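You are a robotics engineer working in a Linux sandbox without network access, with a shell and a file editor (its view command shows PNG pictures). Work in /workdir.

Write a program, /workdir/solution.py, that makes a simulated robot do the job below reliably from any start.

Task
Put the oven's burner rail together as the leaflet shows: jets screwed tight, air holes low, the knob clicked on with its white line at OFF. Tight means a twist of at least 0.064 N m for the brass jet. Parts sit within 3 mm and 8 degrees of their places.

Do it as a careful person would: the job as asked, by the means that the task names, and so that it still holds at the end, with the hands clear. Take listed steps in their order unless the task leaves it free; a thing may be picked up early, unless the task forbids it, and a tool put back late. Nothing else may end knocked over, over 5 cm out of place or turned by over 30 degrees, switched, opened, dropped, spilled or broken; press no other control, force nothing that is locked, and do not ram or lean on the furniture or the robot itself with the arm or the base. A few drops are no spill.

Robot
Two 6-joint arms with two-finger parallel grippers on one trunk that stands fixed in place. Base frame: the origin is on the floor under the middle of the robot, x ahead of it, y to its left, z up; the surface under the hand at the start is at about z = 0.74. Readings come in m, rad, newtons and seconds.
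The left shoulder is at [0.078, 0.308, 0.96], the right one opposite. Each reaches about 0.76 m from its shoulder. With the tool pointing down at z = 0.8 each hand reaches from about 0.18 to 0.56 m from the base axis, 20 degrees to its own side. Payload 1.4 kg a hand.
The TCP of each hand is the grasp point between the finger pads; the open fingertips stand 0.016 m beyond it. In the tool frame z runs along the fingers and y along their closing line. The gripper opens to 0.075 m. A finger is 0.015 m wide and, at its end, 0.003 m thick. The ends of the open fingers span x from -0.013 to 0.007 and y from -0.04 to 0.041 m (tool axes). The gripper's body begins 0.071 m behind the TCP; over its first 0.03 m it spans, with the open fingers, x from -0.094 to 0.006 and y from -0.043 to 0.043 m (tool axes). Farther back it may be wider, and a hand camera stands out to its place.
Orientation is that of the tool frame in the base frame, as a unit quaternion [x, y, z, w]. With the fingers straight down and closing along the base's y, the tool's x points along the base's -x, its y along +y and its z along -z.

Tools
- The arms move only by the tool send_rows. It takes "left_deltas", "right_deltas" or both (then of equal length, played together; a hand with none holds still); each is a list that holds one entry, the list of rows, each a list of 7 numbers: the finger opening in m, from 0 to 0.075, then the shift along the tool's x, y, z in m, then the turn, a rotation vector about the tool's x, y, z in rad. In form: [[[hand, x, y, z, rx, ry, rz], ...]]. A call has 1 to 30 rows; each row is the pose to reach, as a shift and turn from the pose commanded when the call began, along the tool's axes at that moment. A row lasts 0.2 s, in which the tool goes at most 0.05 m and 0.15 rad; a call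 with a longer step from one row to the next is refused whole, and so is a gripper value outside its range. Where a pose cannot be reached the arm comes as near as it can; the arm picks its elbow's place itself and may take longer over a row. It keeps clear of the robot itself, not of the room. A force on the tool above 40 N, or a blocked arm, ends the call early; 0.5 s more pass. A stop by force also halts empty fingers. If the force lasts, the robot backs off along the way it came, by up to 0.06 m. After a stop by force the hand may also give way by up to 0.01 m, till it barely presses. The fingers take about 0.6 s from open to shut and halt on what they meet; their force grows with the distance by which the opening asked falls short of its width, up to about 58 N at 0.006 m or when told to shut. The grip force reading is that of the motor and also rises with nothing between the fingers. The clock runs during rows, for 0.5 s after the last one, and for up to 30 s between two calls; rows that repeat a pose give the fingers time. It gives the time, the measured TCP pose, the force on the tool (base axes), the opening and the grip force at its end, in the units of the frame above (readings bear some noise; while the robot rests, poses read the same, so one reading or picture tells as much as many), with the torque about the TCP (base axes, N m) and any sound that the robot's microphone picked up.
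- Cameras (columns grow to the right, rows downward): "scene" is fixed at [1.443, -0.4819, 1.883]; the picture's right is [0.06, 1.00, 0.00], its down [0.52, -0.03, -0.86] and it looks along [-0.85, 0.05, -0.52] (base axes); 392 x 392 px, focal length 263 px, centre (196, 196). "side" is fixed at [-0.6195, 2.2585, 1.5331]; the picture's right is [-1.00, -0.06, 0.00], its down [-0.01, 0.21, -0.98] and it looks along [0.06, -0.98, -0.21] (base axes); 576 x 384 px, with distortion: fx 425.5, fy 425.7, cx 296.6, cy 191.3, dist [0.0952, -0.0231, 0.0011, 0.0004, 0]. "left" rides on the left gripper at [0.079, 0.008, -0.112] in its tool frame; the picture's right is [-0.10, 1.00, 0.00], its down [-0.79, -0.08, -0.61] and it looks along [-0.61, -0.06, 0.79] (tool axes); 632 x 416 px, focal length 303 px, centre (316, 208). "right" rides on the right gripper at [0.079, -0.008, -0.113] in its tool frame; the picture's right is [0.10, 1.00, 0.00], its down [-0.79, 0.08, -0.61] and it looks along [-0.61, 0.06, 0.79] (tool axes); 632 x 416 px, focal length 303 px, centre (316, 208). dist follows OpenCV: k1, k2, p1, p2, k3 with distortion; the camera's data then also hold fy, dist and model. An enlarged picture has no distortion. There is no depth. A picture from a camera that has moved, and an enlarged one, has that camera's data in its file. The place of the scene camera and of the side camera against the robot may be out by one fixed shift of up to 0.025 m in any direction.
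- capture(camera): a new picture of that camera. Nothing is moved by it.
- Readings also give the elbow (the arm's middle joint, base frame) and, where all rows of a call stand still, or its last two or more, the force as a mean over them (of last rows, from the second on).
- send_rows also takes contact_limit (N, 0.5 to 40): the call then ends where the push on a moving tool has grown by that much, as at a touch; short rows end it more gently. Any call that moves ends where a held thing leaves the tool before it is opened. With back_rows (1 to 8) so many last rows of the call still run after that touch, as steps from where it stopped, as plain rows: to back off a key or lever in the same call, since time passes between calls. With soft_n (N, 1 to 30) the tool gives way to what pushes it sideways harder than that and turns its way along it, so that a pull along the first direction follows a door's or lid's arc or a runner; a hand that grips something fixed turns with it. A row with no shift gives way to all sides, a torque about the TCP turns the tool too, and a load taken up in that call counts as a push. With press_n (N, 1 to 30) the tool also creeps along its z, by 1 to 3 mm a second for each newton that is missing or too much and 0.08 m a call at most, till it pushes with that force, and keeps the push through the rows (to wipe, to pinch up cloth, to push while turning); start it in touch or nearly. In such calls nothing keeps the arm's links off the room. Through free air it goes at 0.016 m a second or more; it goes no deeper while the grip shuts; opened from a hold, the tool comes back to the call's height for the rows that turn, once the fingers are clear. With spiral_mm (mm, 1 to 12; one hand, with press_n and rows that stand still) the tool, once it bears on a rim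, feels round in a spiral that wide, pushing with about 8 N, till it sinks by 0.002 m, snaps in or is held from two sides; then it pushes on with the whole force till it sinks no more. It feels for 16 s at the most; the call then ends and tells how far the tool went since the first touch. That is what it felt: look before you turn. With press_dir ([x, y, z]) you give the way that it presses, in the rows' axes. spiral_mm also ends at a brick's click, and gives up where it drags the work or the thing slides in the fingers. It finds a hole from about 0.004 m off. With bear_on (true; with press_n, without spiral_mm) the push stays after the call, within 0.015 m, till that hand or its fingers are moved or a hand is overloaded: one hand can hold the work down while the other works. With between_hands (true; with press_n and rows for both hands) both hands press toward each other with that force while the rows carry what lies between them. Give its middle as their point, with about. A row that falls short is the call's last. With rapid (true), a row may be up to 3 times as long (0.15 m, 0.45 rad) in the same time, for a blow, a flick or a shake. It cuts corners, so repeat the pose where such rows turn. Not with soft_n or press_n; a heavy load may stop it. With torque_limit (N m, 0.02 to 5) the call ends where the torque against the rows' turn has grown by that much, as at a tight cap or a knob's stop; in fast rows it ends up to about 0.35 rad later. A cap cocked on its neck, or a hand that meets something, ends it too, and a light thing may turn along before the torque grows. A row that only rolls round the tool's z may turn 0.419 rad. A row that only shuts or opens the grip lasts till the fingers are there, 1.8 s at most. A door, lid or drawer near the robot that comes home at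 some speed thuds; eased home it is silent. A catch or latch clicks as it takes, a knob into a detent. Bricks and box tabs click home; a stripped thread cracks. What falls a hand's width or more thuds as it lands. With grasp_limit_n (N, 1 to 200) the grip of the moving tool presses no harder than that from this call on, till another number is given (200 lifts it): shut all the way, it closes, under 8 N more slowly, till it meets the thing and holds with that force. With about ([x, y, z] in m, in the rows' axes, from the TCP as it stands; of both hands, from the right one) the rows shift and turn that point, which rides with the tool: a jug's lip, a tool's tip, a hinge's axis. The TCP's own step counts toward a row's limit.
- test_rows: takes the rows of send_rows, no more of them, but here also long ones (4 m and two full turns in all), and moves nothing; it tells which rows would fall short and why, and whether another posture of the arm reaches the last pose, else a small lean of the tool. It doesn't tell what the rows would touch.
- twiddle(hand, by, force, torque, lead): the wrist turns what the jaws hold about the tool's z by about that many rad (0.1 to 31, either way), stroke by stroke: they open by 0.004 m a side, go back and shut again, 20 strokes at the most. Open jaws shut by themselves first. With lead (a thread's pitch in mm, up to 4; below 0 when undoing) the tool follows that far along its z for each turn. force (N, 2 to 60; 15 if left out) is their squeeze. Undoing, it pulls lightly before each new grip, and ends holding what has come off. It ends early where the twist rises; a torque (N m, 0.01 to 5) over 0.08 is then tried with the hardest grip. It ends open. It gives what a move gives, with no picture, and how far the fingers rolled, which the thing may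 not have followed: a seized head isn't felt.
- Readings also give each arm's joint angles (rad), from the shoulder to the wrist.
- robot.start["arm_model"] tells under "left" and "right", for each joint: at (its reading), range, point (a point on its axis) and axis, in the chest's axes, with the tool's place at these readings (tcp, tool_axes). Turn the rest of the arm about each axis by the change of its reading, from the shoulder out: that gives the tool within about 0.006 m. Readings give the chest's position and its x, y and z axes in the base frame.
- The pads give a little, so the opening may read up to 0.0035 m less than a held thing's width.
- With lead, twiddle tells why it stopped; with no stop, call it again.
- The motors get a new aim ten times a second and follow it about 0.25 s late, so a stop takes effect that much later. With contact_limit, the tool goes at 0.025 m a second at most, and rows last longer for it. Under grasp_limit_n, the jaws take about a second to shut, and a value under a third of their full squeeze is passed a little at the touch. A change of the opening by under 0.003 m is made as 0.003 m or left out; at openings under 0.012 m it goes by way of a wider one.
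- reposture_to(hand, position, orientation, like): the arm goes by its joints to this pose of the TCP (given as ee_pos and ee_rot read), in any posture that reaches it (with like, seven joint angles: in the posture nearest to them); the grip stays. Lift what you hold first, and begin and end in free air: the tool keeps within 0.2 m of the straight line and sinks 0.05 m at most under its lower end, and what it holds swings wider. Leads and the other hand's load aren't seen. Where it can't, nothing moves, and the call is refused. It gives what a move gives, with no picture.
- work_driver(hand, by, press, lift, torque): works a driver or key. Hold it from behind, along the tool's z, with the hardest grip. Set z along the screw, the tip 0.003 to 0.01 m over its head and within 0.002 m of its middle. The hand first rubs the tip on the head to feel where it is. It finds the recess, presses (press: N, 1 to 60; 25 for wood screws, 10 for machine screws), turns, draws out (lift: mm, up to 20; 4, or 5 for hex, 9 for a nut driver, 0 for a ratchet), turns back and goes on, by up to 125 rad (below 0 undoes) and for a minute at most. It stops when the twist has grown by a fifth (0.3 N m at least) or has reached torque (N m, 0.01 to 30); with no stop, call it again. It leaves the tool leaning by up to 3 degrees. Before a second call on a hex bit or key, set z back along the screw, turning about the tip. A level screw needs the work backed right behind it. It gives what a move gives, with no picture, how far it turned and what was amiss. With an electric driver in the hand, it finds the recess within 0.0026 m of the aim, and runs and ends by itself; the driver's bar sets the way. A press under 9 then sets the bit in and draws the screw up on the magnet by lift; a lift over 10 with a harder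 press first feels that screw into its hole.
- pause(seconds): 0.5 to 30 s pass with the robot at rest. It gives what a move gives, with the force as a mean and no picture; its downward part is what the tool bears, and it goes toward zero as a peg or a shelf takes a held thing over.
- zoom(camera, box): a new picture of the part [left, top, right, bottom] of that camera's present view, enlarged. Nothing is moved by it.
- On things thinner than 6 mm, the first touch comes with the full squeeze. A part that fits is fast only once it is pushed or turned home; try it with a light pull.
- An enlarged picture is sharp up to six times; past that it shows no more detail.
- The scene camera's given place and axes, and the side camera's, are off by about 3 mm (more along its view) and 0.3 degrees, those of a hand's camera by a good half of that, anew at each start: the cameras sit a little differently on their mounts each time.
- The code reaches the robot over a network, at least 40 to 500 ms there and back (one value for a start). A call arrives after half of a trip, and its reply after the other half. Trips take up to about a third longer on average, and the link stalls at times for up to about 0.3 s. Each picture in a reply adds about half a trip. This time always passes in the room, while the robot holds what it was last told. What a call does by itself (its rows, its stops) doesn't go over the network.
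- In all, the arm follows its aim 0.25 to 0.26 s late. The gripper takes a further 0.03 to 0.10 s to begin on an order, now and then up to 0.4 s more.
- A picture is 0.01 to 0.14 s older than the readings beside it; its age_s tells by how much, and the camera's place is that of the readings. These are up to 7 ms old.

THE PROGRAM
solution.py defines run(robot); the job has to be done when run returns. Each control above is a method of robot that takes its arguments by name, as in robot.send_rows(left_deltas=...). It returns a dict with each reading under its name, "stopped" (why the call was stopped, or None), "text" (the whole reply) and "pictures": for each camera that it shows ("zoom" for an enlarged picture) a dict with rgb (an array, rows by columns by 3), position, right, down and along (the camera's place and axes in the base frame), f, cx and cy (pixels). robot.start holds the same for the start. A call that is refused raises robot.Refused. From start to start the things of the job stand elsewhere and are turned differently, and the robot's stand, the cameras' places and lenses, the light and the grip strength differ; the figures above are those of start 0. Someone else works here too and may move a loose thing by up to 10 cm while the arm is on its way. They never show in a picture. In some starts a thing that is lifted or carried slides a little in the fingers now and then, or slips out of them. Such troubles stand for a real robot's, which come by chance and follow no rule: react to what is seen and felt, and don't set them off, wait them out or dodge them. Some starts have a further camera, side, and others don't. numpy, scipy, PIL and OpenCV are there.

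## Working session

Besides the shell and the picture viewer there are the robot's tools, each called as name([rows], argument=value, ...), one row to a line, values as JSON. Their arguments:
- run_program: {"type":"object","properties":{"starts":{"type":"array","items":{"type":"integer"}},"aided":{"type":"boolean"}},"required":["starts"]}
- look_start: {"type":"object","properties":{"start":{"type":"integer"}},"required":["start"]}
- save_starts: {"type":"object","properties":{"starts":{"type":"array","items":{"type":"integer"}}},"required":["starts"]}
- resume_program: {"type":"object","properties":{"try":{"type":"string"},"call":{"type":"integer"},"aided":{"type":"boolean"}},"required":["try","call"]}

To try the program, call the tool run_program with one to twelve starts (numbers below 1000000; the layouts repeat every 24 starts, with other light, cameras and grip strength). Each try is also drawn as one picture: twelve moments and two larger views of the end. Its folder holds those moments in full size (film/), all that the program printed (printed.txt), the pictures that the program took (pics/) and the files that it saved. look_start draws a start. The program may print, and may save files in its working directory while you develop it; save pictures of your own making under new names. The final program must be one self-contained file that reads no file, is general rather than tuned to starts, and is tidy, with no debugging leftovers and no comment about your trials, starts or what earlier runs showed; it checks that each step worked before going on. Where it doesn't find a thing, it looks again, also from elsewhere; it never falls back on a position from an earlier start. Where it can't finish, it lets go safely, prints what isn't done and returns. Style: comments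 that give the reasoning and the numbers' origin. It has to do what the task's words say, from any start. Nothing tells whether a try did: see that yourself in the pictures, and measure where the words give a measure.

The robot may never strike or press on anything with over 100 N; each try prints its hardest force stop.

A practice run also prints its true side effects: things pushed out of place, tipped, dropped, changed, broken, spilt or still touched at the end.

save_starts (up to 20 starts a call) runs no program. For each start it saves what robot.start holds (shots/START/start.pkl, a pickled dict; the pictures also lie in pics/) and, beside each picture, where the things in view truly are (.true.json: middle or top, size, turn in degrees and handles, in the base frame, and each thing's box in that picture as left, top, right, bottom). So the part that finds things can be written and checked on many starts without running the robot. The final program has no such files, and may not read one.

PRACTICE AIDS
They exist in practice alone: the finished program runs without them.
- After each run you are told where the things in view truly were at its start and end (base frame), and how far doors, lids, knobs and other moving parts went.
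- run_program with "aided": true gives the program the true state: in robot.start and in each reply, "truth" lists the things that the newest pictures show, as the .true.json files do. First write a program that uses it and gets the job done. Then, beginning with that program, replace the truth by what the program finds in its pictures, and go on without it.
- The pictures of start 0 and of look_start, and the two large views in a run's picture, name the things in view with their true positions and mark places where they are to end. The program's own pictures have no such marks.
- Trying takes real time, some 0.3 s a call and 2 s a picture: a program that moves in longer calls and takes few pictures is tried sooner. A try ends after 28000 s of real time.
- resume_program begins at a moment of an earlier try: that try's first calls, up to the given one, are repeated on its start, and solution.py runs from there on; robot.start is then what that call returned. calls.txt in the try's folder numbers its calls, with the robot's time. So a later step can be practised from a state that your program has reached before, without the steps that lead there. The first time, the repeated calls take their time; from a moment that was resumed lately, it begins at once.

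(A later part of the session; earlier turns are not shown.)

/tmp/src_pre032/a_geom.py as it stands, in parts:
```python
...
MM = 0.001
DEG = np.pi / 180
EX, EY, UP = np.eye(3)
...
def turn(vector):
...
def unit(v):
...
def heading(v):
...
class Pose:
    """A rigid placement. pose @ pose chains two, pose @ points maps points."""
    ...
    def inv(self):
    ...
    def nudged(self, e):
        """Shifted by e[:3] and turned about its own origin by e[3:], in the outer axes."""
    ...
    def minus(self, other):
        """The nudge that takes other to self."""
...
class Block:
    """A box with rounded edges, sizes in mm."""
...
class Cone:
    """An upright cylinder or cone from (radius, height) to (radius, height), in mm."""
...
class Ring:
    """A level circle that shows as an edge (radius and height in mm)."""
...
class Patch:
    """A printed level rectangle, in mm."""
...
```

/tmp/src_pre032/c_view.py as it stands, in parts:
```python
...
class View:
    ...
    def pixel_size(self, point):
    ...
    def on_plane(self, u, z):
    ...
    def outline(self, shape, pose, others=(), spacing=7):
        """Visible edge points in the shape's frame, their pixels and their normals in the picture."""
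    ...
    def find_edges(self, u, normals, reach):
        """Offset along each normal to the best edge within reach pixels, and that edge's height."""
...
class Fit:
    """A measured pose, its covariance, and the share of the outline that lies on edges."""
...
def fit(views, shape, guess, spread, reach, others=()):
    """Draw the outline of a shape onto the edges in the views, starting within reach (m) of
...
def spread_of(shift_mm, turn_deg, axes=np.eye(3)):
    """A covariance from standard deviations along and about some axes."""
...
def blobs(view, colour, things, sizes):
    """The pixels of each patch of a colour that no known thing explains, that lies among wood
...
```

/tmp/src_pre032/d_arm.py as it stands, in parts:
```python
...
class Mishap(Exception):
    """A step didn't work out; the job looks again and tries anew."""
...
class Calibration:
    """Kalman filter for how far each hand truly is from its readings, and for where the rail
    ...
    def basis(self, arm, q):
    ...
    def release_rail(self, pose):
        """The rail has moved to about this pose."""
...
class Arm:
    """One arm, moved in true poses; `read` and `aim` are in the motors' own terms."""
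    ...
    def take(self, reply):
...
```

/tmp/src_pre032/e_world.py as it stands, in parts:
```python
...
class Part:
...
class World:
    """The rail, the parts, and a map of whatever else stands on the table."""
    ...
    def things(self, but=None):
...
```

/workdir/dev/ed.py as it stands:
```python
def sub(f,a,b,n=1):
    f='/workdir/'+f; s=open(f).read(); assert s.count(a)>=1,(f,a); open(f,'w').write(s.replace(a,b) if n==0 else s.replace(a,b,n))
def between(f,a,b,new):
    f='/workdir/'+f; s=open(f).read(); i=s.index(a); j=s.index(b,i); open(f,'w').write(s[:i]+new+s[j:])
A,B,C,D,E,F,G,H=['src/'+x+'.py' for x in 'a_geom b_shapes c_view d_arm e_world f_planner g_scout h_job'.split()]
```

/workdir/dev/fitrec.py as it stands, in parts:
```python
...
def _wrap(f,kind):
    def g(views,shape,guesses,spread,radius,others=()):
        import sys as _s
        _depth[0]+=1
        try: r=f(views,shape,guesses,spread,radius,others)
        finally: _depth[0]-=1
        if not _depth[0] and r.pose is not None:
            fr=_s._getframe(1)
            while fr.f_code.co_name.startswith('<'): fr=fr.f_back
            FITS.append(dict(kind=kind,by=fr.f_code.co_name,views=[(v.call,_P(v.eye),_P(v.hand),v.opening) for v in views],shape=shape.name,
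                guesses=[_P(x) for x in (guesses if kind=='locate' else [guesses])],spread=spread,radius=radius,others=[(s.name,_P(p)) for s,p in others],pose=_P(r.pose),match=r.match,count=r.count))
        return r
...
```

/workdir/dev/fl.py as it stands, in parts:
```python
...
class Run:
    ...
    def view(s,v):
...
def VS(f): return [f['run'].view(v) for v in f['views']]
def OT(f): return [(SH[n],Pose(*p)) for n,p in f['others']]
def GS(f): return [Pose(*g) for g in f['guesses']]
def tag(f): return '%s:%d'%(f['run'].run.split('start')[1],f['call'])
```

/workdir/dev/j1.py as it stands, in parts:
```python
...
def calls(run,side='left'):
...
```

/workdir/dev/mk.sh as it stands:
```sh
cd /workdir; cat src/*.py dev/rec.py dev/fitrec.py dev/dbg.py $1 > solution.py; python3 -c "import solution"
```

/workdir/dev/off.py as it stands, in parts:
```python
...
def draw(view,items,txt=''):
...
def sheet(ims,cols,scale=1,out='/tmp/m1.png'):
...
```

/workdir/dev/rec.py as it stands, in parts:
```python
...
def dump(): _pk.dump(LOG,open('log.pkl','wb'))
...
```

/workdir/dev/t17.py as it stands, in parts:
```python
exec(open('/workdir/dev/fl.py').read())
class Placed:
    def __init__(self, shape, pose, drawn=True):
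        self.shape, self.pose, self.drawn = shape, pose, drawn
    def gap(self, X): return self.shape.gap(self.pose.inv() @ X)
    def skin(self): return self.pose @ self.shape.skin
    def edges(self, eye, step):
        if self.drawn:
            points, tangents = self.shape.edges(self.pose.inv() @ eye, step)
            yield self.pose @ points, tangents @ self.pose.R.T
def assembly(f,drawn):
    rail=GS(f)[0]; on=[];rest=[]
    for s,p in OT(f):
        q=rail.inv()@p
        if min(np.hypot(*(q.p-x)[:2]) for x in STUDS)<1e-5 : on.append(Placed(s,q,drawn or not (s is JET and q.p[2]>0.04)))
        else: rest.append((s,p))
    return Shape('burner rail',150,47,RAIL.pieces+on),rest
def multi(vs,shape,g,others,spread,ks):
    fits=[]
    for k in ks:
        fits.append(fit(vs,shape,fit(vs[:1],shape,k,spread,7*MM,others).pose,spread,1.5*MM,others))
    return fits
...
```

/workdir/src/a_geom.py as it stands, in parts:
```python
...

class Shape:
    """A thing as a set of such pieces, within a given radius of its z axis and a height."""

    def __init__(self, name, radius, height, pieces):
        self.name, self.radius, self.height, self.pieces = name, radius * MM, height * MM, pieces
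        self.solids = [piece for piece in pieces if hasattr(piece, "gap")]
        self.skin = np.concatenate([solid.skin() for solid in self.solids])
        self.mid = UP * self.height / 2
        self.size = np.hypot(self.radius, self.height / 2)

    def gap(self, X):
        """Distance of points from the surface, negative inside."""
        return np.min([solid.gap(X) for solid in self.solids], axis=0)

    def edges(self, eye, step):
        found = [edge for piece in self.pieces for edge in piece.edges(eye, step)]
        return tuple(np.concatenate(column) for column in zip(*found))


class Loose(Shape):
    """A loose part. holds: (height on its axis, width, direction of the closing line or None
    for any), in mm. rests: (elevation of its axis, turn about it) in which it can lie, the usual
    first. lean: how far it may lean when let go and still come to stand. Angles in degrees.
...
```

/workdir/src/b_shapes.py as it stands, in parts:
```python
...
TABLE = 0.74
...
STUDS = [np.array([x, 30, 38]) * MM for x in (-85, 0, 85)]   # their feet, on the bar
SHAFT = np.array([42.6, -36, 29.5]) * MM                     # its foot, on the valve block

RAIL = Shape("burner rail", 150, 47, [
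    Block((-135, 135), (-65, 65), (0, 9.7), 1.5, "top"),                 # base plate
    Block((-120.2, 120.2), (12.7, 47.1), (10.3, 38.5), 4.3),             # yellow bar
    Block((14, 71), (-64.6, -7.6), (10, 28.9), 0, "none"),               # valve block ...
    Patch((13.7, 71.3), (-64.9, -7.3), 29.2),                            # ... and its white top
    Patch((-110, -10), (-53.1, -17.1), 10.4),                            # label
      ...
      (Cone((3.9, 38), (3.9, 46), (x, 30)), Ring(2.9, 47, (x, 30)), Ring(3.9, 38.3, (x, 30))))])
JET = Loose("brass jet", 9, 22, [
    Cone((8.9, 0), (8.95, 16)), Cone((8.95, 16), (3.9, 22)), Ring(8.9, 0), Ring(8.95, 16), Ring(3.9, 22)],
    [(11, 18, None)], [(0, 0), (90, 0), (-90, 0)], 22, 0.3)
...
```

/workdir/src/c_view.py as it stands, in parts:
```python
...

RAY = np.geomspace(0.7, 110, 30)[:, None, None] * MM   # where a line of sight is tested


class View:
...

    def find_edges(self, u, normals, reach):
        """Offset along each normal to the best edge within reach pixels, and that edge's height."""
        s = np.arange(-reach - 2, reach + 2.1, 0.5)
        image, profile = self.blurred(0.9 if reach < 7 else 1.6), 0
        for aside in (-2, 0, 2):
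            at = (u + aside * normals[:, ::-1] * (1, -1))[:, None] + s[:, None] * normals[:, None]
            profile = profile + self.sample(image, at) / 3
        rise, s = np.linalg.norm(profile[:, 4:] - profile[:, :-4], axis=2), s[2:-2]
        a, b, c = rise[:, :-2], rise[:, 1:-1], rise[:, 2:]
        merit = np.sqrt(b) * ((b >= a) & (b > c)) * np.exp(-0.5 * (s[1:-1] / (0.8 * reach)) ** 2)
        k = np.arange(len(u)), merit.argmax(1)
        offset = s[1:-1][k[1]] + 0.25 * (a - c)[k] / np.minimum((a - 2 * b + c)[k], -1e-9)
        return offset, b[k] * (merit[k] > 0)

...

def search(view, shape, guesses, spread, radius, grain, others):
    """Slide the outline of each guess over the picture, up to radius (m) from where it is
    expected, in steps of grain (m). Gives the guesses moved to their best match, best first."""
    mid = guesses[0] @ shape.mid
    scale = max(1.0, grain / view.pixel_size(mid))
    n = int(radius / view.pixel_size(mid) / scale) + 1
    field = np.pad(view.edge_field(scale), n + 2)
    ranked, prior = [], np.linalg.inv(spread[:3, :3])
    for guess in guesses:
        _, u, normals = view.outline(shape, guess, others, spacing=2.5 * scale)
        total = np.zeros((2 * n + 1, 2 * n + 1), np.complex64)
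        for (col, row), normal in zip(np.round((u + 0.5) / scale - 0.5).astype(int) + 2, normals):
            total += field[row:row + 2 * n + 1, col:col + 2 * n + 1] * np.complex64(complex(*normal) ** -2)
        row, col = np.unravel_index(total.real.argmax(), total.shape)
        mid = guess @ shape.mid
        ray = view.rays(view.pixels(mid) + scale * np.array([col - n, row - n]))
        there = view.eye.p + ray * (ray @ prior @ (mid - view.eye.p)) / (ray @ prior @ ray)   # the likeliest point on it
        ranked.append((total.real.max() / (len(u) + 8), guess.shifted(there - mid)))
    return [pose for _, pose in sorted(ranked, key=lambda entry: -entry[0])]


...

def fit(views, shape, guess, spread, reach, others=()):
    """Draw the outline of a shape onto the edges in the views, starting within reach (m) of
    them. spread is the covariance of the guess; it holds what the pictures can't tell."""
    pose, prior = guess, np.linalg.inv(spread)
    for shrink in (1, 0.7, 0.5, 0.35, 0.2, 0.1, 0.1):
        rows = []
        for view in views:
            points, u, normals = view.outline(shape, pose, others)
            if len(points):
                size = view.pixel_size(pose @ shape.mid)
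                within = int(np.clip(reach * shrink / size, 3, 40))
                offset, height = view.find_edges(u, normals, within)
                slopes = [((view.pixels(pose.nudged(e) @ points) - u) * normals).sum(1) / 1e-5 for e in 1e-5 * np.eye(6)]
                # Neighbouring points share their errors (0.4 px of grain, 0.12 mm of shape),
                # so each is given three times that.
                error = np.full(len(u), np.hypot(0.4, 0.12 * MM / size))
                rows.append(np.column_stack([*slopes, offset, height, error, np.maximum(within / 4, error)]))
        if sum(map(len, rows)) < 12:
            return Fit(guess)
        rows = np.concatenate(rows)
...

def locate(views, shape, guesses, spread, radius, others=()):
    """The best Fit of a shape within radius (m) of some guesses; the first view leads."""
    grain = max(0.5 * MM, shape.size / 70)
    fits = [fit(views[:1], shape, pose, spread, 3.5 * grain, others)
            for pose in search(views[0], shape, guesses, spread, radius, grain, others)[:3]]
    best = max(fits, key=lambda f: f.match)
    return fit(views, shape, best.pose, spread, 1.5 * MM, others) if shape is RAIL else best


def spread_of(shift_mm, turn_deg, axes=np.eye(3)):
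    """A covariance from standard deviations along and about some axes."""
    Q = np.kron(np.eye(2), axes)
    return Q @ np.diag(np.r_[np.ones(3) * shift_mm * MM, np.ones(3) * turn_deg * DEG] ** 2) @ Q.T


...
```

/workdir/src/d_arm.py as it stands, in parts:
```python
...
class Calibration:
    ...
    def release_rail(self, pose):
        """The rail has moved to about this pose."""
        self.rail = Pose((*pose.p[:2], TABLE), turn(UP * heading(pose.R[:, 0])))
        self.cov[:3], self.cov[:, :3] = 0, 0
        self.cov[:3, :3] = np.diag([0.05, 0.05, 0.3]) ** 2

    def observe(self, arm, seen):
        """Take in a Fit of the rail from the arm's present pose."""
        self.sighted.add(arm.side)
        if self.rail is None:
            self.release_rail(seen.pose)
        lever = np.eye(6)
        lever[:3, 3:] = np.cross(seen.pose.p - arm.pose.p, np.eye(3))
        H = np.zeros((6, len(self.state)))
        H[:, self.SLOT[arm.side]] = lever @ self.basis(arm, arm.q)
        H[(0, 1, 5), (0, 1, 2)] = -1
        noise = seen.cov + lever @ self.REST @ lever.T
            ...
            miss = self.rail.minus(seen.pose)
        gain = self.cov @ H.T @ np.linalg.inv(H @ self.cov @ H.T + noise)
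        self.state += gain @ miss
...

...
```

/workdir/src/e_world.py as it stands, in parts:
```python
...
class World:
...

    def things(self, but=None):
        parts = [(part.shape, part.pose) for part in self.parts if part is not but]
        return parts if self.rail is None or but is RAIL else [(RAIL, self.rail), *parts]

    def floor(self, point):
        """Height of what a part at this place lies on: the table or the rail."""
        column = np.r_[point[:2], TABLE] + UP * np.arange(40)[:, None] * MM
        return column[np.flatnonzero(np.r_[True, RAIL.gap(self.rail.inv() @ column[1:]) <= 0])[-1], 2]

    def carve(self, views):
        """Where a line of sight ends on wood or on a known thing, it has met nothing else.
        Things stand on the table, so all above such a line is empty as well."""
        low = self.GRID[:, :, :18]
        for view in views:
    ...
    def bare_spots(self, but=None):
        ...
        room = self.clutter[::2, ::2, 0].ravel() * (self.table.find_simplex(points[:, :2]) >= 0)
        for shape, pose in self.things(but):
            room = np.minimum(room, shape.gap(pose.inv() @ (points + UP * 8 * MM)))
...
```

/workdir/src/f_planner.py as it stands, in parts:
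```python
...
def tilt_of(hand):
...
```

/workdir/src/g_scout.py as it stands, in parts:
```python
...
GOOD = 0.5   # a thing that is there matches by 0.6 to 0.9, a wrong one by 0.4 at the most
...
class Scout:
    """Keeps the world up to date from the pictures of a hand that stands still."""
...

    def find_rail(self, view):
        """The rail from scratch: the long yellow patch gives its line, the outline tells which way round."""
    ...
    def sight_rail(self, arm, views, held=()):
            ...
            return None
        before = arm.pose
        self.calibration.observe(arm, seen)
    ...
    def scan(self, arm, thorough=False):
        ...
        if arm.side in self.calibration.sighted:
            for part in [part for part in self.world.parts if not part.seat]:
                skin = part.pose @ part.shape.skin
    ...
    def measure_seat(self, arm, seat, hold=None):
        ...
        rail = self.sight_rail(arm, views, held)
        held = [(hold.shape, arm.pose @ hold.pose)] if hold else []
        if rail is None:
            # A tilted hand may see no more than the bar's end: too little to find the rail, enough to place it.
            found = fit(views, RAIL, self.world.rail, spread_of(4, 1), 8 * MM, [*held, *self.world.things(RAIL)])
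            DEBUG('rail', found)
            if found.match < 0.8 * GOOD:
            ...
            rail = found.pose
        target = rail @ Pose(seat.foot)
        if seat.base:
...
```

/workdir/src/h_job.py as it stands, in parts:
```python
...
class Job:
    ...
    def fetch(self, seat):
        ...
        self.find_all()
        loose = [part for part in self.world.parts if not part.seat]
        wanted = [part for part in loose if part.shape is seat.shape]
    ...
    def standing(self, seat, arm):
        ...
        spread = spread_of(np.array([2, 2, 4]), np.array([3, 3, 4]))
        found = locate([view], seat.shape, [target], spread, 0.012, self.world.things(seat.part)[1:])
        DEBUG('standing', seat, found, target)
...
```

```bash
cd /workdir; export OMP_NUM_THREADS=1; python3 - <<'EOF'
exec(open('/workdir/dev/ed.py').read())
sub(A,'''class Shape:
''','''class Placed:
    """A shape at a pose, as a piece of a larger one. Unless it is drawn, it only hides other edges."""

    def __init__(self, shape, pose, drawn):
        self.shape, self.pose, self.drawn = shape, pose, drawn

    def gap(self, X):
        return self.shape.gap(self.pose.inv() @ X)

    def skin(self):
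        return self.pose @ self.shape.skin

    def edges(self, eye, step):
        if self.drawn:
            points, tangents = self.shape.edges(self.pose.inv() @ eye, step)
            yield self.pose @ points, tangents @ self.pose.R.T


class Shape:
''')
sub(C,'''def search(view, shape, guesses, spread, radius, grain, others):
    """Slide the outline of each guess over the picture, up to radius (m) from where it is
    expected, in steps of grain (m). Gives the guesses moved to their best match, best first."""
    mid = guesses[0] @ shape.mid
    scale = max(1.0, grain / view.pixel_size(mid))''','''def grain(shape):
    """The step (m) in which a shape is sought."""
    return max(0.5 * MM, shape.size / 70)


def search(view, shape, guesses, spread, radius, others):
    """Slide the outline of each guess over the picture, up to radius (m) from where it is
    expected. Gives the guesses moved to their best match, best first."""
    mid = guesses[0] @ shape.mid
    scale = max(1.0, grain(shape) / view.pixel_size(mid))''')
sub(C,'''def fit(views, shape, guess, spread, reach, others=()):
    """Draw the outline of a shape onto the edges in the views, starting within reach (m) of
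    them. spread is the covariance of the guess; it holds what the pictures can't tell."""
    pose, prior = guess, np.linalg.inv(spread)''','''def fit(views, shape, guess, spread, reach, others=(), start=None):
    """Draw the outline of a shape onto the edges in the views, from the guess or another start within
    reach (m) of them. spread is the covariance of the guess; it holds what the pictures can't tell."""
    pose, prior = start or guess, np.linalg.inv(spread)''')
between(C,"def locate(","def spread_of",'''def best_of(fits):
    return max(fits, key=lambda found: found.match)


def locate(view, shape, guesses, spread, radius, others=()):
    """The best Fit of a shape within radius (m) of some guesses."""
    return best_of(fit([view], shape, pose, spread, 3.5 * grain(shape), others)
                   for pose in search(view, shape, guesses, spread, radius, others)[:3])


''')
between(D,"    def observe(self","        gain =",'''    def expect(self, arm):
        """How a sight of the rail from the arm's present pose depends on the state, and its covariance."""
        lever = np.eye(6)
        lever[:3, 3:] = np.cross(self.rail.p - arm.pose.p, np.eye(3))
        H = np.zeros((6, len(self.state)))
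        H[:, self.SLOT[arm.side]] = lever @ self.basis(arm, arm.q)
        H[(0, 1, 5), (0, 1, 2)] = -1
        return H, H @ self.cov @ H.T + lever @ self.REST @ lever.T

    def observe(self, arm, seen):
        """Take in a Fit of the rail from the arm's present pose."""
        self.sighted.add(arm.side)
        miss = None if self.rail is None else self.rail.minus(seen.pose)
        if miss is None or miss @ np.linalg.solve(self.expect(arm)[1] + seen.cov, miss) > 30:
            self.release_rail(seen.pose)
        (H, spread), miss = self.expect(arm), self.rail.minus(seen.pose)
''')
sub(D,"gain = self.cov @ H.T @ np.linalg.inv(H @ self.cov @ H.T + noise)","gain = self.cov @ H.T @ np.linalg.inv(spread + seen.cov)")
sub(D,'"""The rail has moved to about this pose."""','"""The rail is first seen at about this pose, or has moved there."""')
between(E,"    def things(self","    def floor",'''    def things(self, but=None):
        parts = [(part.shape, part.pose) for part in self.parts if part is not but]
        return parts if self.rail is None else [(RAIL, self.rail), *parts]

    def loose(self):
        return [part for part in self.parts if not part.seat]

    def assembly(self):
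        """The rail with all that is on it, as one shape. Only a tight jet has no play, so only that is drawn."""
        mounted = [Placed(part.shape, part.seat.pose(Pose()), part.shape is JET and part.seat.done) for part in self.parts if part.seat]
        return Shape(RAIL.name, RAIL.radius / MM, RAIL.height / MM, RAIL.pieces + mounted)

''')
sub(E,"for shape, pose in self.things(but):","for shape, pose in self.things(but):")
between(G,"    def find_rail","        before = arm.pose",'''    def find_rail(self, view, shape):
        """The rail from scratch: the long yellow patch gives its line, the outline tells which way round."""
        fits = [Fit(None)]
        for u in blobs(view, "brass", [], (0.1, 0.3)):
            X = view.on_plane(u, TABLE + 0.03)
            along = heading(np.linalg.eigh(np.cov(X.T))[1][:, -1])
            for flip in (0, np.pi):
                axes = [turn(UP * (along + flip + a)) for a in np.arange(-12, 13, 3) * DEG]
                guesses = [Pose(X.mean(0) - R @ (0, 0.03, 0.03), R) for R in axes]
                fits.append(locate(view, shape, guesses, spread_of(np.array([40, 40, 12]), 3.5), 0.08))
        return best_of(fits)

    def place_rail(self, arm, views, shape, others):
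        """The rail near where the calibration expects it, which is trusted two thirds as far as it says."""
        rail, spread = self.world.rail, 1.5 ** 2 * self.calibration.expect(arm)[1]
        shift, swing = np.sqrt(spread.diagonal()[:3].sum()), np.sqrt(spread[5, 5])
        guesses = [rail.nudged(np.r_[0, 0, 0, 0, 0, a * swing]) for a in (0, -0.7, 0.7, -1.4, 1.4)]
        starts = search(views[0], shape, guesses, spread, np.clip(2 * shift, 0.02, 0.06), others)[:2]
        return best_of(fit(views, shape, rail, spread, reach * MM, others, start) for start, reach in ((rail, 4), *((s, 6) for s in starts)))

    def sight_rail(self, arm, views, held=()):
        """The rail's pose as these views show it, or None. From an ample view the calibration
        learns, which moves the hand's true pose; the views and the result are moved along."""
        shape, others = self.world.assembly(), [*((part.shape, part.pose) for part in self.world.loose()), *held]
        seen, rail = Fit(None), self.world.rail
        # A tilted hand may see no more than the bar's end: enough to place a part, too little to learn from.
        ample = rail is None or len(views[0].outline(shape, rail, others)[0]) * 7 * views[0].pixel_size(rail.p) > 0.4
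        if rail is not None and (ample or len(views) > 1):
            seen = self.place_rail(arm, views, shape, others)
        if ample and seen.match < GOOD:
            seen = best_of([seen, self.find_rail(views[0], shape)])
        DEBUG('rail', seen)
        if not ample or seen.match < GOOD:
            return seen.pose if seen.match > 0.8 * GOOD else None
        seen = fit(views, shape, seen.pose, spread_of(10, 3), 1.5 * MM, others)   # free of what was expected
''')
between(G,"        held = [(hold.shape, arm.pose @ hold.pose)] if hold else []\n","        target = rail",'''        if rail is None:
            raise Mishap("the rail doesn't show")
        held = [(hold.shape, arm.pose @ hold.pose)] if hold else []
''')
sub(G,"locate([view],","locate(view,",0)
sub(H,"locate([view],","locate(view,",0)
sub(G,"for part in [part for part in self.world.parts if not part.seat]:","for part in self.world.loose():")
sub(H,"loose = [part for part in self.world.parts if not part.seat]","loose = self.world.loose()")
sub('dev/fitrec.py',"def g(views,shape,guesses,spread,radius,others=()):","def g(views,shape,guesses,spread,radius,others=(),*more):")
sub('dev/fitrec.py',"r=f(views,shape,guesses,spread,radius,others)","r=f(views,shape,guesses,spread,radius,others,*more)")
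sub('dev/fitrec.py',"for v in views],shape","for v in (views if type(views) is list else [views])],shape")
EOF
grep -n "things(RAIL\|locate(" src/*.py | cut -c1-150
cat > dev/t18.py <<'EOF'
# re-run the rail sightings of a recorded run through the present code
exec(open('/workdir/dev/fl.py').read())
U=np.r_[1e3,1e3,1e3,1/DEG,1/DEG,1/DEG]
def DEBUG(k,*a): global M; M=a[0].match
class FS:
    def __init__(s,q,done): s.q,s.done=q,done
    def pose(s,rail): return rail@s.q
for run in sys.argv[1:]:
    R=Run(run); R.start=R.calls[0][2]; cal=Calibration(); W=World(cal); S=Scout(W); A={s:Arm(R,s,cal) for s in('left','right')}
    by={}
    for f in R.fits:
        if f['shape']==RAIL.name and (f['call'] not in by or f['by']!='find_rail' or by[f['call']]['by']=='find_rail' and f['match']>by[f['call']]['match']): by[f['call']]=f
    n=0;T=0
    for call,f in sorted(by.items()):
        side=R.calls[call][1]['camera']; arm=A[side]; arm.take(next(c[2] for c in R.calls[call::-1] if 'left_ee_pos' in c[2]))
        vs=VS(f); oldhand=vs[0].hand; W.parts=[]; held=[]
        for v in vs: v.eye,v.hand=arm.pose@arm.mount,arm.pose
        ch=arm.pose@oldhand.inv(); g=GS(f)[0]
        for s,p in OT(f):
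            q=g.inv()@p; part=Part(s,ch@p)
            if min(np.hypot(*(q.p-x)[:2]) for x in [*STUDS,SHAFT])<1e-5: part.seat=FS(q,q.p[2]<0.04)
            W.parts.append(part)
        pred=None if W.rail is None else arm.pose.inv()@W.rail
        t=time.time(); r=S.sight_rail(arm,vs); T+=time.time()-t; n+=1
        old=oldhand.inv()@Pose(*f['pose'])
        if r is None: print(tag(f),'NONE %.2f old %.2f'%(M,f['match'])); continue
        new=vs[0].hand.inv()@r; X=min([*STUDS,SHAFT],key=lambda x:np.linalg.norm(new@x))
        d=(old@X-new@X)*1e3
        if np.abs(d).max()>1.5 or M<f['match']-0.08: print(tag(f),len(vs),'t%.0f'%(tilt_of(vs[0].hand)/DEG),'new %.2f old %.2f'%(M,f['match']),'old-new',d,'pred-new',pred and (pred@X-new@X)*1e3)
    print(run,n,'sights %.1f s each'%(T/n))
EOF
(python3 dev/t18.py 031_start55 > /tmp/o1.txt 2>&1 & python3 dev/t18.py 031_start65 031_start50 > /tmp/o2.txt 2>&1; wait); cat /tmp/o1.txt /tmp/o2.txt | cut -c1-200
```

```text
src/c_view.py:159:def locate(view, shape, guesses, spread, radius, others=()):
src/g_scout.py:33:                fits.append(locate(view, shape, guesses, spread_of(np.array([40, 40, 12]), 3.5), 0.08))
src/g_scout.py:83:        found = locate(view, part.shape, guesses, RESTING, 0.02, self.world.things(part))
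src/g_scout.py:94:        fits = [(locate(view, shape, poses, RESTING, 0.02, self.world.things()), shape) for shape, poses in guesses]
src/g_scout.py:129:                        found = locate(view, shape, poses, spread_of(np.array([50, 50, 8]), 4), 0.05, self.world.things())
src/g_scout.py:152:        fits = {a: locate(view, hold.shape, [view.hand @ hold.taken.swung(EY * a * DEG, PAD)], spread, 0.013)
src/h_job.py:228:        found = locate(view, seat.shape, [target], spread, 0.012, self.world.things(seat.part)[1:])
55:315 2 t34 new 0.65 old 0.87 old-new [-1.1 -1.1  4.9] pred-new [-1.4 -0.5  5. ]
55:322 2 t33 new 0.66 old 0.86 old-new [-1.5 -1.2  5.4] pred-new [-2.9 -0.1  4.4]
55:332 2 t40 new 0.85 old 0.56 old-new [  1.7   4.3 -11. ] pred-new [-0.8  1.6 -0.4]
55:342 2 t40 new 0.85 old 0.55 old-new [  1.7   4.5 -11.4] pred-new [-0.9  1.7  0. ]
55:352 2 t40 new 0.64 old 0.63 old-new [ 3.2  1.5 -7. ] pred-new [0.3 0.9 0.1]
55:362 2 t40 new 0.64 old 0.65 old-new [ 2.6  1.2 -5.7] pred-new [-0.4  1.   0.2]
55:372 2 t40 new 0.66 old 0.66 old-new [ 3.   2.1 -7.3] pred-new [ 0.6  0.5 -0.2]
55:451 2 t40 new 0.79 old 0.90 old-new [-0.   0.   0.1] pred-new [1.1 0.2 0.3]
55:465 2 t47 new 0.83 old 0.65 old-new [-3.7 -8.3 -2.1] pred-new [ 1.3 -0.9 -1.3]
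55:477 1 t44 new 0.58 old 0.65 old-new [-0.8 -0.7  1.5] pred-new [-2.  -2.1  5.7]
55:509 2 t46 new 0.80 old 0.89 old-new [ 0.2 -0.  -0.8] pred-new [ 0.8 -1.   0.6]
55:531 2 t45 new 0.82 old 0.90 old-new [-0.   0.5 -1.7] pred-new [ 1.4 -1.3  0.1]
55:544 1 t44 new 0.78 old 0.69 old-new [-1.1  1.8  2.7] pred-new [-3.2  2.2 -1.5]
55:640 1 t44 new 0.79 old 0.69 old-new [-1.2  2.2  3.1] pred-new [-2.  -0.8 -0.5]
55:696 1 t44 new 0.79 old 0.72 old-new [-1.   1.9  2.8] pred-new [-2.1 -0.8 -0.6]
55:752 1 t44 new 0.81 old 0.70 old-new [-1.1  2.   2.8] pred-new [-1.  -0.9 -0.4]
55:776 1 t44 new 0.70 old 0.80 old-new [ 0.6 -0.   0.4] pred-new [-1.  -1.  -0.3]
55:784 1 t44 new 0.80 old 0.69 old-new [-1.2  2.2  3.1] pred-new [-2.  -1.  -0.4]
031_start55 129 sights 1.3 s each
65:144 1 t35 new 0.60 old 0.57 old-new [-0.4 -1.5  2.2] pred-new [-1.9 -4.3  3.2]
65:170 2 t35 new 0.53 old 0.45 old-new [-1.6  0.9 -0.1] pred-new [-1.4  1.4 -0.2]
65:187 2 t44 new 0.65 old 0.66 old-new [ 1.  -1.3 -1.6] pred-new [ 0.4 -2.3 -3.2]
65:255 1 t10 new 0.60 old 0.76 old-new [0.  0.1 0. ] pred-new [ 0.4 -0.4  0.6]
65:311 2 t44 new 0.66 old 0.68 old-new [ 0.8 -1.6 -1.2] pred-new [-0.6 -1.4 -1.2]
65:367 2 t45 new 0.68 old 0.77 old-new [ 0.  -0.  -0.1] pred-new [2.  0.6 2.4]
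65:378 2 t39 new 0.70 old 0.83 old-new [ 0.7  1.7 -1.5] pred-new [ 0.7 -0.4  0.4]
65:381 2 t40 new 0.71 old 0.84 old-new [ 0.8  1.8 -1. ] pred-new [ 0.3 -1.   1.1]
65:393 1 t34 new 0.64 old 0.72 old-new [ 0.1 -0.  -0.4] pred-new [-1.   0.6 -0.3]
65:403 2 t35 new 0.76 old 0.87 old-new [ 0.3  0.5 -0.8] pred-new [ 0.7 -0.3  0.3]
65:406 2 t35 new 0.77 old 0.87 old-new [ 0.3  0.5 -0.8] pred-new [ 0.2 -0.2  0.5]
65:413 2 t34 new 0.76 old 0.84 old-new [ 0.2  0.4 -0.4] pred-new [ 0.4 -0.3  0.9]
031_start65 55 sights 1.9 s each
50:291 1 t20 new 0.79 old 0.89 old-new [ 0.1 -0.1 -0. ] pred-new [-0.4  1.7  0.5]
50:349 1 t11 new 0.70 old 0.75 old-new [ 1.3  0.9 -1.8] pred-new [-0.6 -3.5 -0.4]
031_start50 71 sights 1.4 s each
```

```bash
cd /workdir; export OMP_NUM_THREADS=1; python3 - <<'EOF'
s=open('/workdir/dev/t18.py').read()
s=s.replace("        old=oldhand","""        if str(call) in os.environ.get('SHOW','').split(): 
            IMS+=[draw(v,[(W.assembly(),r)],tag(f)) for v in vs]; sheet(IMS,2,1,'/tmp/a.png'); pickle.dump((call,[(v.call if 0 else 0) for v in vs],(W.rail.p,W.rail.R)),open('/tmp/z.pkl','wb'))
        if call>int(os.environ.get('LAST',9999)): break
        old=oldhand""").replace("for run in sys.argv","IMS=[]\nfor run in sys.argv")
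open('/workdir/dev/t18.py','w').write(s)
EOF
SHOW="315 352" LAST=352 python3 dev/t18.py 031_start55 | cut -c1-150
```

```text
55:315 2 t34 new 0.65 old 0.87 old-new [-1.1 -1.1  4.9] pred-new [-1.4 -0.5  5. ]
55:322 2 t33 new 0.66 old 0.86 old-new [-1.5 -1.2  5.4] pred-new [-2.9 -0.1  4.4]
55:332 2 t40 new 0.85 old 0.56 old-new [  1.7   4.3 -11. ] pred-new [-0.8  1.6 -0.4]
55:342 2 t40 new 0.85 old 0.55 old-new [  1.7   4.5 -11.4] pred-new [-0.9  1.7  0. ]
55:352 2 t40 new 0.64 old 0.63 old-new [ 3.2  1.5 -7. ] pred-new [0.3 0.9 0.1]
031_start55 41 sights 2.3 s each
```

View /tmp/a.png

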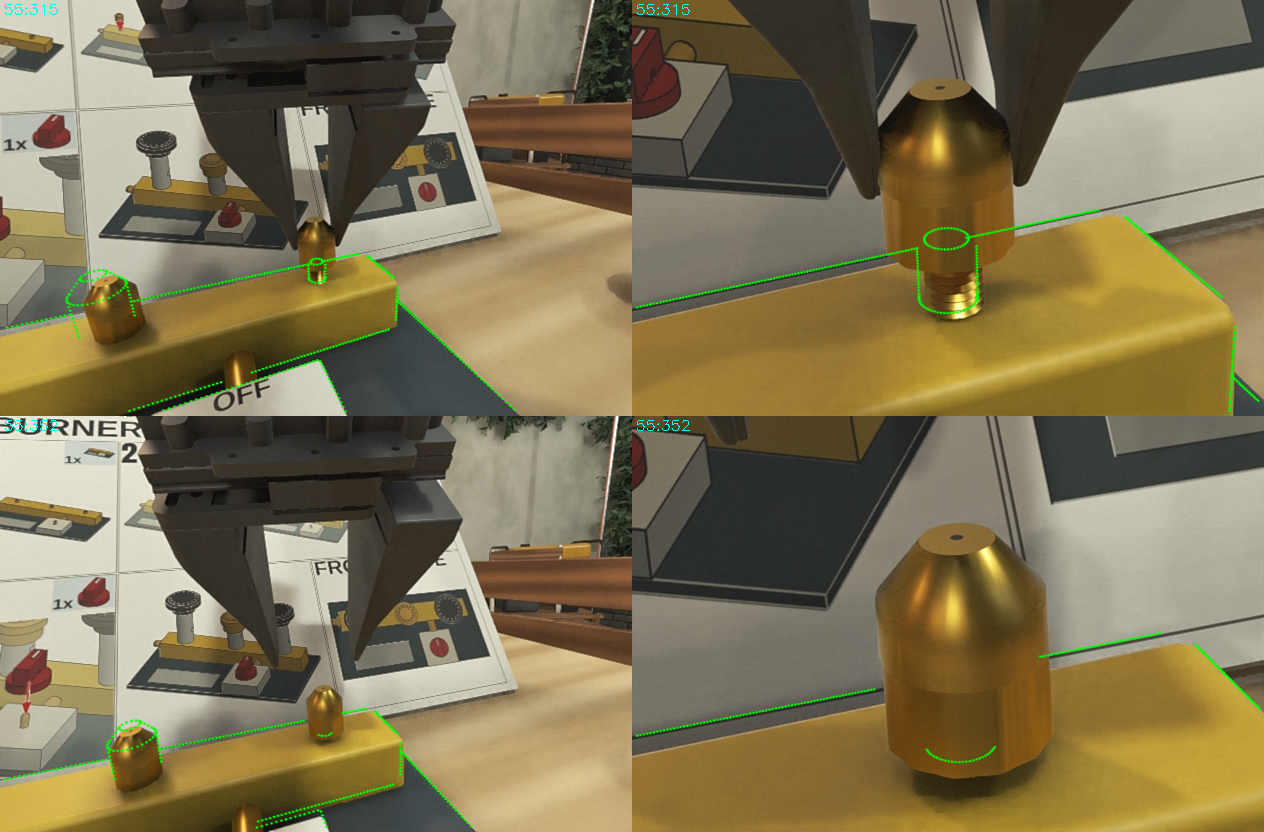

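```bash
cd /workdir; export OMP_NUM_THREADS=1; python3 - <<'EOF'
exec(open('/workdir/dev/ed.py').read())
sub(A,'''        return tuple(np.concatenate(column) for column in zip(*found))
''','''        return tuple(np.concatenate(column) for column in zip(*found))

    def yellow(self, X):
        """Which edge points show as a step in yellowness."""
        return np.zeros(len(X), bool)
''')
between(B,'RAIL = Shape(','JET = Loose','''
class Rail(Shape):
    BAR = Block((-120.2, 120.2), (12.7, 47.1), (10.3, 38.5), 4.3)

    def __init__(self, mounted=()):
        super().__init__("burner rail", 150, 47, [
            Block((-135, 135), (-65, 65), (0, 9.7), 1.5, "top"),   # base plate
            self.BAR,
            Block((14, 71), (-64.6, -7.6), (10, 28.9), 0, "none"),   # valve block ...
            Patch((13.7, 71.3), (-64.9, -7.3), 29.2),                # ... and its white top
            Patch((-110, -10), (-53.1, -17.1), 10.4),                # label
            Block((-136, -120), (22, 38), (15, 32), 0, "none"),      # brass inlet
            Block((38, 47), (-8, 13), (15, 26), 0, "none"),          # brass pipe to the valve
            Cone((2.9, 29), (2.9, 40), (42.6, -36)), Ring(1.9, 41.8, (42.6, -36)),
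            *(piece for x in (-85, 0, 85) for piece in
              (Cone((3.9, 38), (3.9, 46), (x, 30)), Ring(2.9, 47, (x, 30)), Ring(3.9, 38.3, (x, 30)))),
            *mounted])

    def yellow(self, X):
        """The bar's edges: by brightness, the leaflet's dark foot just behind them would pass for one."""
        return np.abs(self.BAR.gap(X)) < 0.05 * MM


RAIL = Rail()
''')
sub(E,'''        mounted = [Placed(part.shape, part.seat.pose(Pose()), part.shape is JET and part.seat.done) for part in self.parts if part.seat]
        return Shape(RAIL.name, RAIL.radius / MM, RAIL.height / MM, RAIL.pieces + mounted)
''','''        return Rail(Placed(part.shape, part.seat.pose(Pose()), part.shape is JET and part.seat.done) for part in self.parts if part.seat)
''')
sub(C,'''    def find_edges(self, u, normals, reach):
        """Offset along each normal to the best edge within reach pixels, and that edge's height."""''','''    def find_edges(self, u, normals, reach, yellow):
        """Offset along each normal to the best edge within reach pixels, and that edge's height.
        At the points marked yellow, only a step in yellowness counts."""''')
sub(C,'''        rise, s = np.linalg''','''        profile[yellow] = profile[yellow] @ np.outer(YELLOW, YELLOW)
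        rise, s = np.linalg''')
sub(C,"view.find_edges(u, normals, within)","view.find_edges(u, normals, within, shape.yellow(points))")
sub(C,"   # where a line of sight is tested\n","   # where a line of sight is tested\nYELLOW = unit(np.array([1, 1, -2]))                    # in red, green and blue\n")
EOF
(python3 dev/t18.py 031_start55 > /tmp/o1.txt 2>&1 & python3 dev/t18.py 031_start65 031_start50 > /tmp/o2.txt 2>&1; wait); cat /tmp/o1.txt /tmp/o2.txt | cut -c1-200
```

```text
55:22 1 t13 new 0.71 old 0.72 old-new [-2.2  2.4  3.5] pred-new [-11.9   7.2  -8.7]
55:24 1 t19 new 0.66 old 0.69 old-new [-1.1  1.8  2.3] pred-new [-1.9 -1.5  0.1]
55:31 1 t34 new 0.83 old 0.83 old-new [-1.8 -2.2  1.9] pred-new [-1.1 -1.1 -0.2]
55:66 2 t35 new 0.68 old 0.77 old-new [-0.2  0.3 -0.5] pred-new [0.9 1.1 0.8]
55:69 2 t36 new 0.70 old 0.74 old-new [ 0.7  1.6 -1.5] pred-new [-2.6 -0.9  0.7]
55:75 2 t36 new 0.78 old 0.81 old-new [ 0.6 -0.3 -1.6] pred-new [-1.1  0.6  1. ]
55:154 2 t36 new 0.72 old 0.86 old-new [-0.1 -0.1  0.1] pred-new [-0.2  0.4  0.6]
55:196 2 t32 new 0.70 old 0.87 old-new [-0.   0.3 -0.5] pred-new [1.2 0.1 0.6]
55:205 2 t35 new 0.72 old 0.81 old-new [-0.1  0.1 -0.3] pred-new [-1.7 -1.  -0.1]
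55:268 2 t35 new 0.72 old 0.90 old-new [-0.  -0.1 -0.2] pred-new [1.4 0.4 0.7]
55:326 2 t33 new 0.78 old 0.93 old-new [ 0.2  0.2 -1.3] pred-new [1.7 0.6 0.5]
55:332 2 t40 new 0.85 old 0.56 old-new [  1.6   4.2 -11. ] pred-new [-0.9  1.3  0. ]
55:335 2 t30 new 0.74 old 0.89 old-new [ 0.   0.2 -0.8] pred-new [0.6 1.3 0.1]
55:342 2 t40 new 0.84 old 0.55 old-new [  1.6   4.3 -11.3] pred-new [-1.   1.3  0.5]
55:345 2 t30 new 0.74 old 0.90 old-new [ 0.   0.2 -0.8] pred-new [0.6 1.2 0.5]
55:352 2 t40 new 0.85 old 0.63 old-new [ 1.2  2.3 -7.1] pred-new [-1.6  1.5  0.3]
55:355 2 t30 new 0.73 old 0.89 old-new [ 0.   0.2 -0.7] pred-new [0.9 0.8 0.5]
55:362 2 t40 new 0.83 old 0.65 old-new [ 1.   1.7 -5.8] pred-new [-1.7  1.3  0.4]
55:365 2 t30 new 0.74 old 0.90 old-new [ 0.   0.2 -0.7] pred-new [0.6 0.8 0.5]
55:372 2 t40 new 0.85 old 0.66 old-new [ 1.1  2.7 -7.5] pred-new [-0.9  0.9 -0.1]
55:375 2 t31 new 0.74 old 0.90 old-new [ 0.2  0.4 -1.2] pred-new [0.8 0.8 0.4]
55:451 2 t40 new 0.76 old 0.90 old-new [-0.1 -0.   0.1] pred-new [1.5 0.1 0.4]
55:462 2 t45 new 0.74 old 0.83 old-new [ 0.2  0.1 -1.8] pred-new [ 1.2 -0.5 -1.3]
55:465 2 t47 new 0.80 old 0.65 old-new [-3.7 -8.2 -2.3] pred-new [ 1.6 -0.8 -1.3]
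55:469 2 t46 new 0.69 old 0.97 old-new [ 0.5 -0.3 -1.2] pred-new [0.6 0.7 0.6]
55:477 1 t44 new 0.60 old 0.65 old-new [-0.2  0.3 -1.8] pred-new [-2.9 -2.1  1.5]
55:497 1 t44 new 0.60 old 0.66 old-new [ 0.4  0.7 -3.3] pred-new [-0.1 -1.  -1.3]
55:506 2 t45 new 0.77 old 0.89 old-new [ 0.1  0.3 -1.4] pred-new [ 1.4 -0.6 -0.9]
55:509 2 t46 new 0.62 old 0.89 old-new [ 0.4 -0.  -0.2] pred-new [ 1.4 -1.   1.2]
55:518 2 t45 new 0.81 old 0.91 old-new [-0.1  0.3 -1.1] pred-new [ 1.6 -0.   0.9]
55:531 2 t45 new 0.65 old 0.90 old-new [-0.1  0.6 -1.4] pred-new [ 1.7 -1.3  0.5]
55:534 2 t45 new 0.73 old 0.84 old-new [-0.1  0.1  0.2] pred-new [0.6 0.3 1.4]
55:542 2 t44 new 0.79 old 0.88 old-new [-0.2  0.1  0.2] pred-new [0.2 0.7 1.1]
55:548 1 t11 new 0.70 old 0.78 old-new [-0.2  0.3  0.4] pred-new [-0.2  1.2 -0.2]
55:564 1 t11 new 0.70 old 0.79 old-new [-0.4  0.5  0.8] pred-new [0.2 2.1 0.2]
55:572 1 t11 new 0.68 old 0.78 old-new [-0.3  0.3  0.5] pred-new [-0.   1.6 -0.3]
55:580 1 t11 new 0.70 old 0.78 old-new [-0.3  0.4  0.6] pred-new [0.2 1.6 0.1]
55:588 1 t11 new 0.69 old 0.78 old-new [-0.3  0.4  0.7] pred-new [-0.2  1.6 -0. ]
55:596 1 t11 new 0.69 old 0.79 old-new [-0.2  0.3  0.5] pred-new [0.  1.9 0.1]
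55:620 1 t11 new 0.70 old 0.79 old-new [-0.4  0.4  0.7] pred-new [0.2 2.2 0. ]
55:628 1 t11 new 0.70 old 0.79 old-new [-0.3  0.4  0.7] pred-new [-0.2  2.1 -0.2]
55:640 1 t44 new 0.78 old 0.69 old-new [-0.7  1.3  1.8] pred-new [-2.  -1.6 -1.2]
55:644 1 t11 new 0.70 old 0.79 old-new [-0.3  0.4  0.7] pred-new [-0.3  2.2 -0.1]
55:652 1 t11 new 0.70 old 0.78 old-new [-0.4  0.4  0.7] pred-new [-0.2  1.7 -0.4]
55:660 1 t11 new 0.69 old 0.78 old-new [-0.3  0.3  0.6] pred-new [ 0.2  2.2 -0.7]
55:684 1 t12 new 0.69 old 0.79 old-new [-0.2  0.3  0.4] pred-new [ 0.1  1.9 -0.5]
55:692 1 t11 new 0.69 old 0.78 old-new [-0.4  0.4  0.8] pred-new [ 0.4  1.7 -0.1]
55:696 1 t44 new 0.79 old 0.72 old-new [-0.6  1.1  1.5] pred-new [-2.3 -1.4 -1. ]
55:724 1 t11 new 0.70 old 0.79 old-new [-0.3  0.3  0.6] pred-new [ 0.4  1.8 -0.4]
55:748 1 t11 new 0.70 old 0.79 old-new [-0.3  0.4  0.7] pred-new [-0.1  1.9 -0.2]
55:752 1 t44 new 0.78 old 0.70 old-new [-0.6  1.1  1.5] pred-new [-1.1 -1.5 -0.8]
55:764 1 t11 new 0.69 old 0.78 old-new [-0.3  0.4  0.7] pred-new [-0.1  2.  -0.3]
55:780 1 t11 new 0.70 old 0.78 old-new [-0.4  0.4  0.7] pred-new [0.1 1.9 0.2]
55:784 1 t44 new 0.79 old 0.69 old-new [-0.7  1.3  1.8] pred-new [-2.2 -1.7 -0.9]
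031_start55 129 sights 1.3 s each
65:40 2 t35 new 0.70 old 0.78 old-new [-0.3  0.   0.1] pred-new [-0.   0.5  0.5]
65:48 2 t35 new 0.69 old 0.82 old-new [-0.   0.1  0. ] pred-new [-0.3 -0.4 -0.1]
65:61 2 t39 new 0.56 old 0.64 old-new [-0.5 -0.2  0.5] pred-new [-2.9 -0.3  6.8]
65:74 2 t40 new 0.71 old 0.81 old-new [ 0.2 -0.3 -0.7] pred-new [-0.8 -1.4 -2.1]
65:103 2 t39 new 0.68 old 0.77 old-new [-0.  -0.  -0.2] pred-new [-1.2 -1.2 -1.1]
65:142 2 t40 new 0.71 old 0.85 old-new [-0.1  0.  -0.2] pred-new [ 1.7 -0.8  0.7]
65:187 2 t44 new 0.58 old 0.66 old-new [ 1.  -1.3 -1.8] pred-new [ 1.  -2.3 -4.1]
65:243 2 t46 new 0.64 old 0.85 old-new [-0.1 -0.3  0.2] pred-new [ 2.3 -0.9  1.5]
65:255 1 t10 new 0.57 old 0.76 old-new [ 0.3  0.1 -0.2] pred-new [ 0.6 -0.4  0.4]
65:291 2 t44 new 0.80 old 0.88 old-new [-0.  -0.1  0. ] pred-new [1.  0.4 0.2]
65:298 2 t43 new 0.80 old 0.89 old-new [-0.2 -0.2  0.2] pred-new [-0.6  0.6 -0.3]
65:311 2 t44 new 0.58 old 0.68 old-new [ 0.3 -1.  -0.3] pred-new [-1.  -0.7 -0.6]
65:367 2 t45 new 0.61 old 0.77 old-new [-0.1  0.1 -0.1] pred-new [2.1 0.7 2.2]
65:378 2 t39 new 0.69 old 0.83 old-new [ 0.7  1.7 -2. ] pred-new [ 0.6 -0.5  0. ]
65:381 2 t40 new 0.70 old 0.84 old-new [ 0.7  1.8 -1.7] pred-new [ 0.1 -1.3  0.6]
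65:387 2 t39 new 0.69 old 0.78 old-new [0.  0.2 0.2] pred-new [ 0. -0.  1.]
65:393 1 t34 new 0.63 old 0.72 old-new [ 0.1  0.  -0.5] pred-new [-1.2  0.5 -0.1]
65:403 2 t35 new 0.75 old 0.87 old-new [ 0.2  0.5 -1. ] pred-new [ 0.5 -0.3  0.1]
65:406 2 t35 new 0.76 old 0.87 old-new [ 0.3  0.5 -1.2] pred-new [ 0.1 -0.2  0.2]
65:413 2 t34 new 0.76 old 0.84 old-new [ 0.2  0.3 -0.3] pred-new [ 0.4 -0.5  0.9]
031_start65 55 sights 2.0 s each
50:32 1 t-31 new 0.74 old 0.85 old-new [ 0.1 -0.  -0.1] pred-new [-4.7  0.2  0.2]
50:46 1 t20 new 0.69 old 0.80 old-new [-0.6 -0.7  0.6] pred-new [-4.9 -1.1  2.9]
50:69 2 t1 new 0.85 old 0.96 old-new [-0.2 -0.1  0.1] pred-new [-0.4 -2.1 -1.4]
50:72 2 t0 new 0.82 old 0.91 old-new [0.  0.  0.1] pred-new [-0.  -1.5 -1.2]
50:117 2 t-0 new 0.79 old 0.89 old-new [-0.1  0.1  0.2] pred-new [-1.2  2.   1.4]
50:153 2 t10 new 0.80 old 0.89 old-new [ 0.1 -0.1 -0.1] pred-new [ 1.3 -0.1  0.6]
50:156 2 t0 new 0.83 old 0.94 old-new [-0.  -0.2  0.1] pred-new [-0.1 -0.7 -1.6]
50:159 2 t0 new 0.80 old 0.90 old-new [ 0.1 -0.1  0. ] pred-new [-1.1 -1.6 -1. ]
50:162 2 t-0 new 0.79 old 0.90 old-new [0.1 0.  0.1] pred-new [ 0.4  0.1 -0.6]
50:203 2 t-1 new 0.80 old 0.91 old-new [0.  0.  0.2] pred-new [-0.1  1.7  0.7]
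50:219 1 t9 new 0.75 old 0.84 old-new [-0.3  0.   0. ] pred-new [-0.5 -1.   1.3]
50:239 2 t10 new 0.74 old 0.88 old-new [ 0.2 -0.2 -0.6] pred-new [ 1.4 -0.3  0.5]
50:242 2 t-0 new 0.74 old 0.94 old-new [-0.   0.3 -0.4] pred-new [-0.   0.2 -2. ]
50:245 2 t-0 new 0.77 old 0.90 old-new [ 0. -0. -0.] pred-new [-0.9 -1.5 -0.1]
50:248 2 t0 new 0.80 old 0.94 old-new [-0.1 -0.1 -0.1] pred-new [ 0.1 -0.7 -1. ]
50:289 2 t-1 new 0.82 old 0.94 old-new [-0.1  0.1  0.1] pred-new [-0.6  1.2  0.5]
50:291 1 t20 new 0.74 old 0.89 old-new [-0.2  0.  -0. ] pred-new [-0.6  1.8  0.5]
50:303 2 t20 new 0.78 old 0.87 old-new [ 0.1  0.  -0. ] pred-new [ 0.  -0.5  0.8]
50:334 2 t20 new 0.70 old 0.79 old-new [ 0.1 -0.1 -0.1] pred-new [-0.3 -0.4  0.7]
50:349 1 t11 new 0.63 old 0.75 old-new [ 0.5  0.4 -1.6] pred-new [-0.9 -3.9 -0.1]
50:358 2 t10 new 0.74 old 0.85 old-new [-0.  -0.  -0.1] pred-new [ 0.1 -0.7 -0.4]
50:361 2 t10 new 0.74 old 0.84 old-new [-0.1  0.  -0.1] pred-new [ 0.5 -0.4 -0.4]
50:432 2 t0 new 0.63 old 0.72 old-new [-0.2  0.2  0.7] pred-new [-0.3 -0.9  0.8]
50:436 2 t0 new 0.67 old 0.76 old-new [-0.1  0.2  0.4] pred-new [-0.8 -0.4  0.1]
50:476 2 t10 new 0.74 old 0.83 old-new [-0.1  0.1 -0. ] pred-new [ 0.7 -0.3 -1.3]
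031_start50 71 sights 1.3 s each
```

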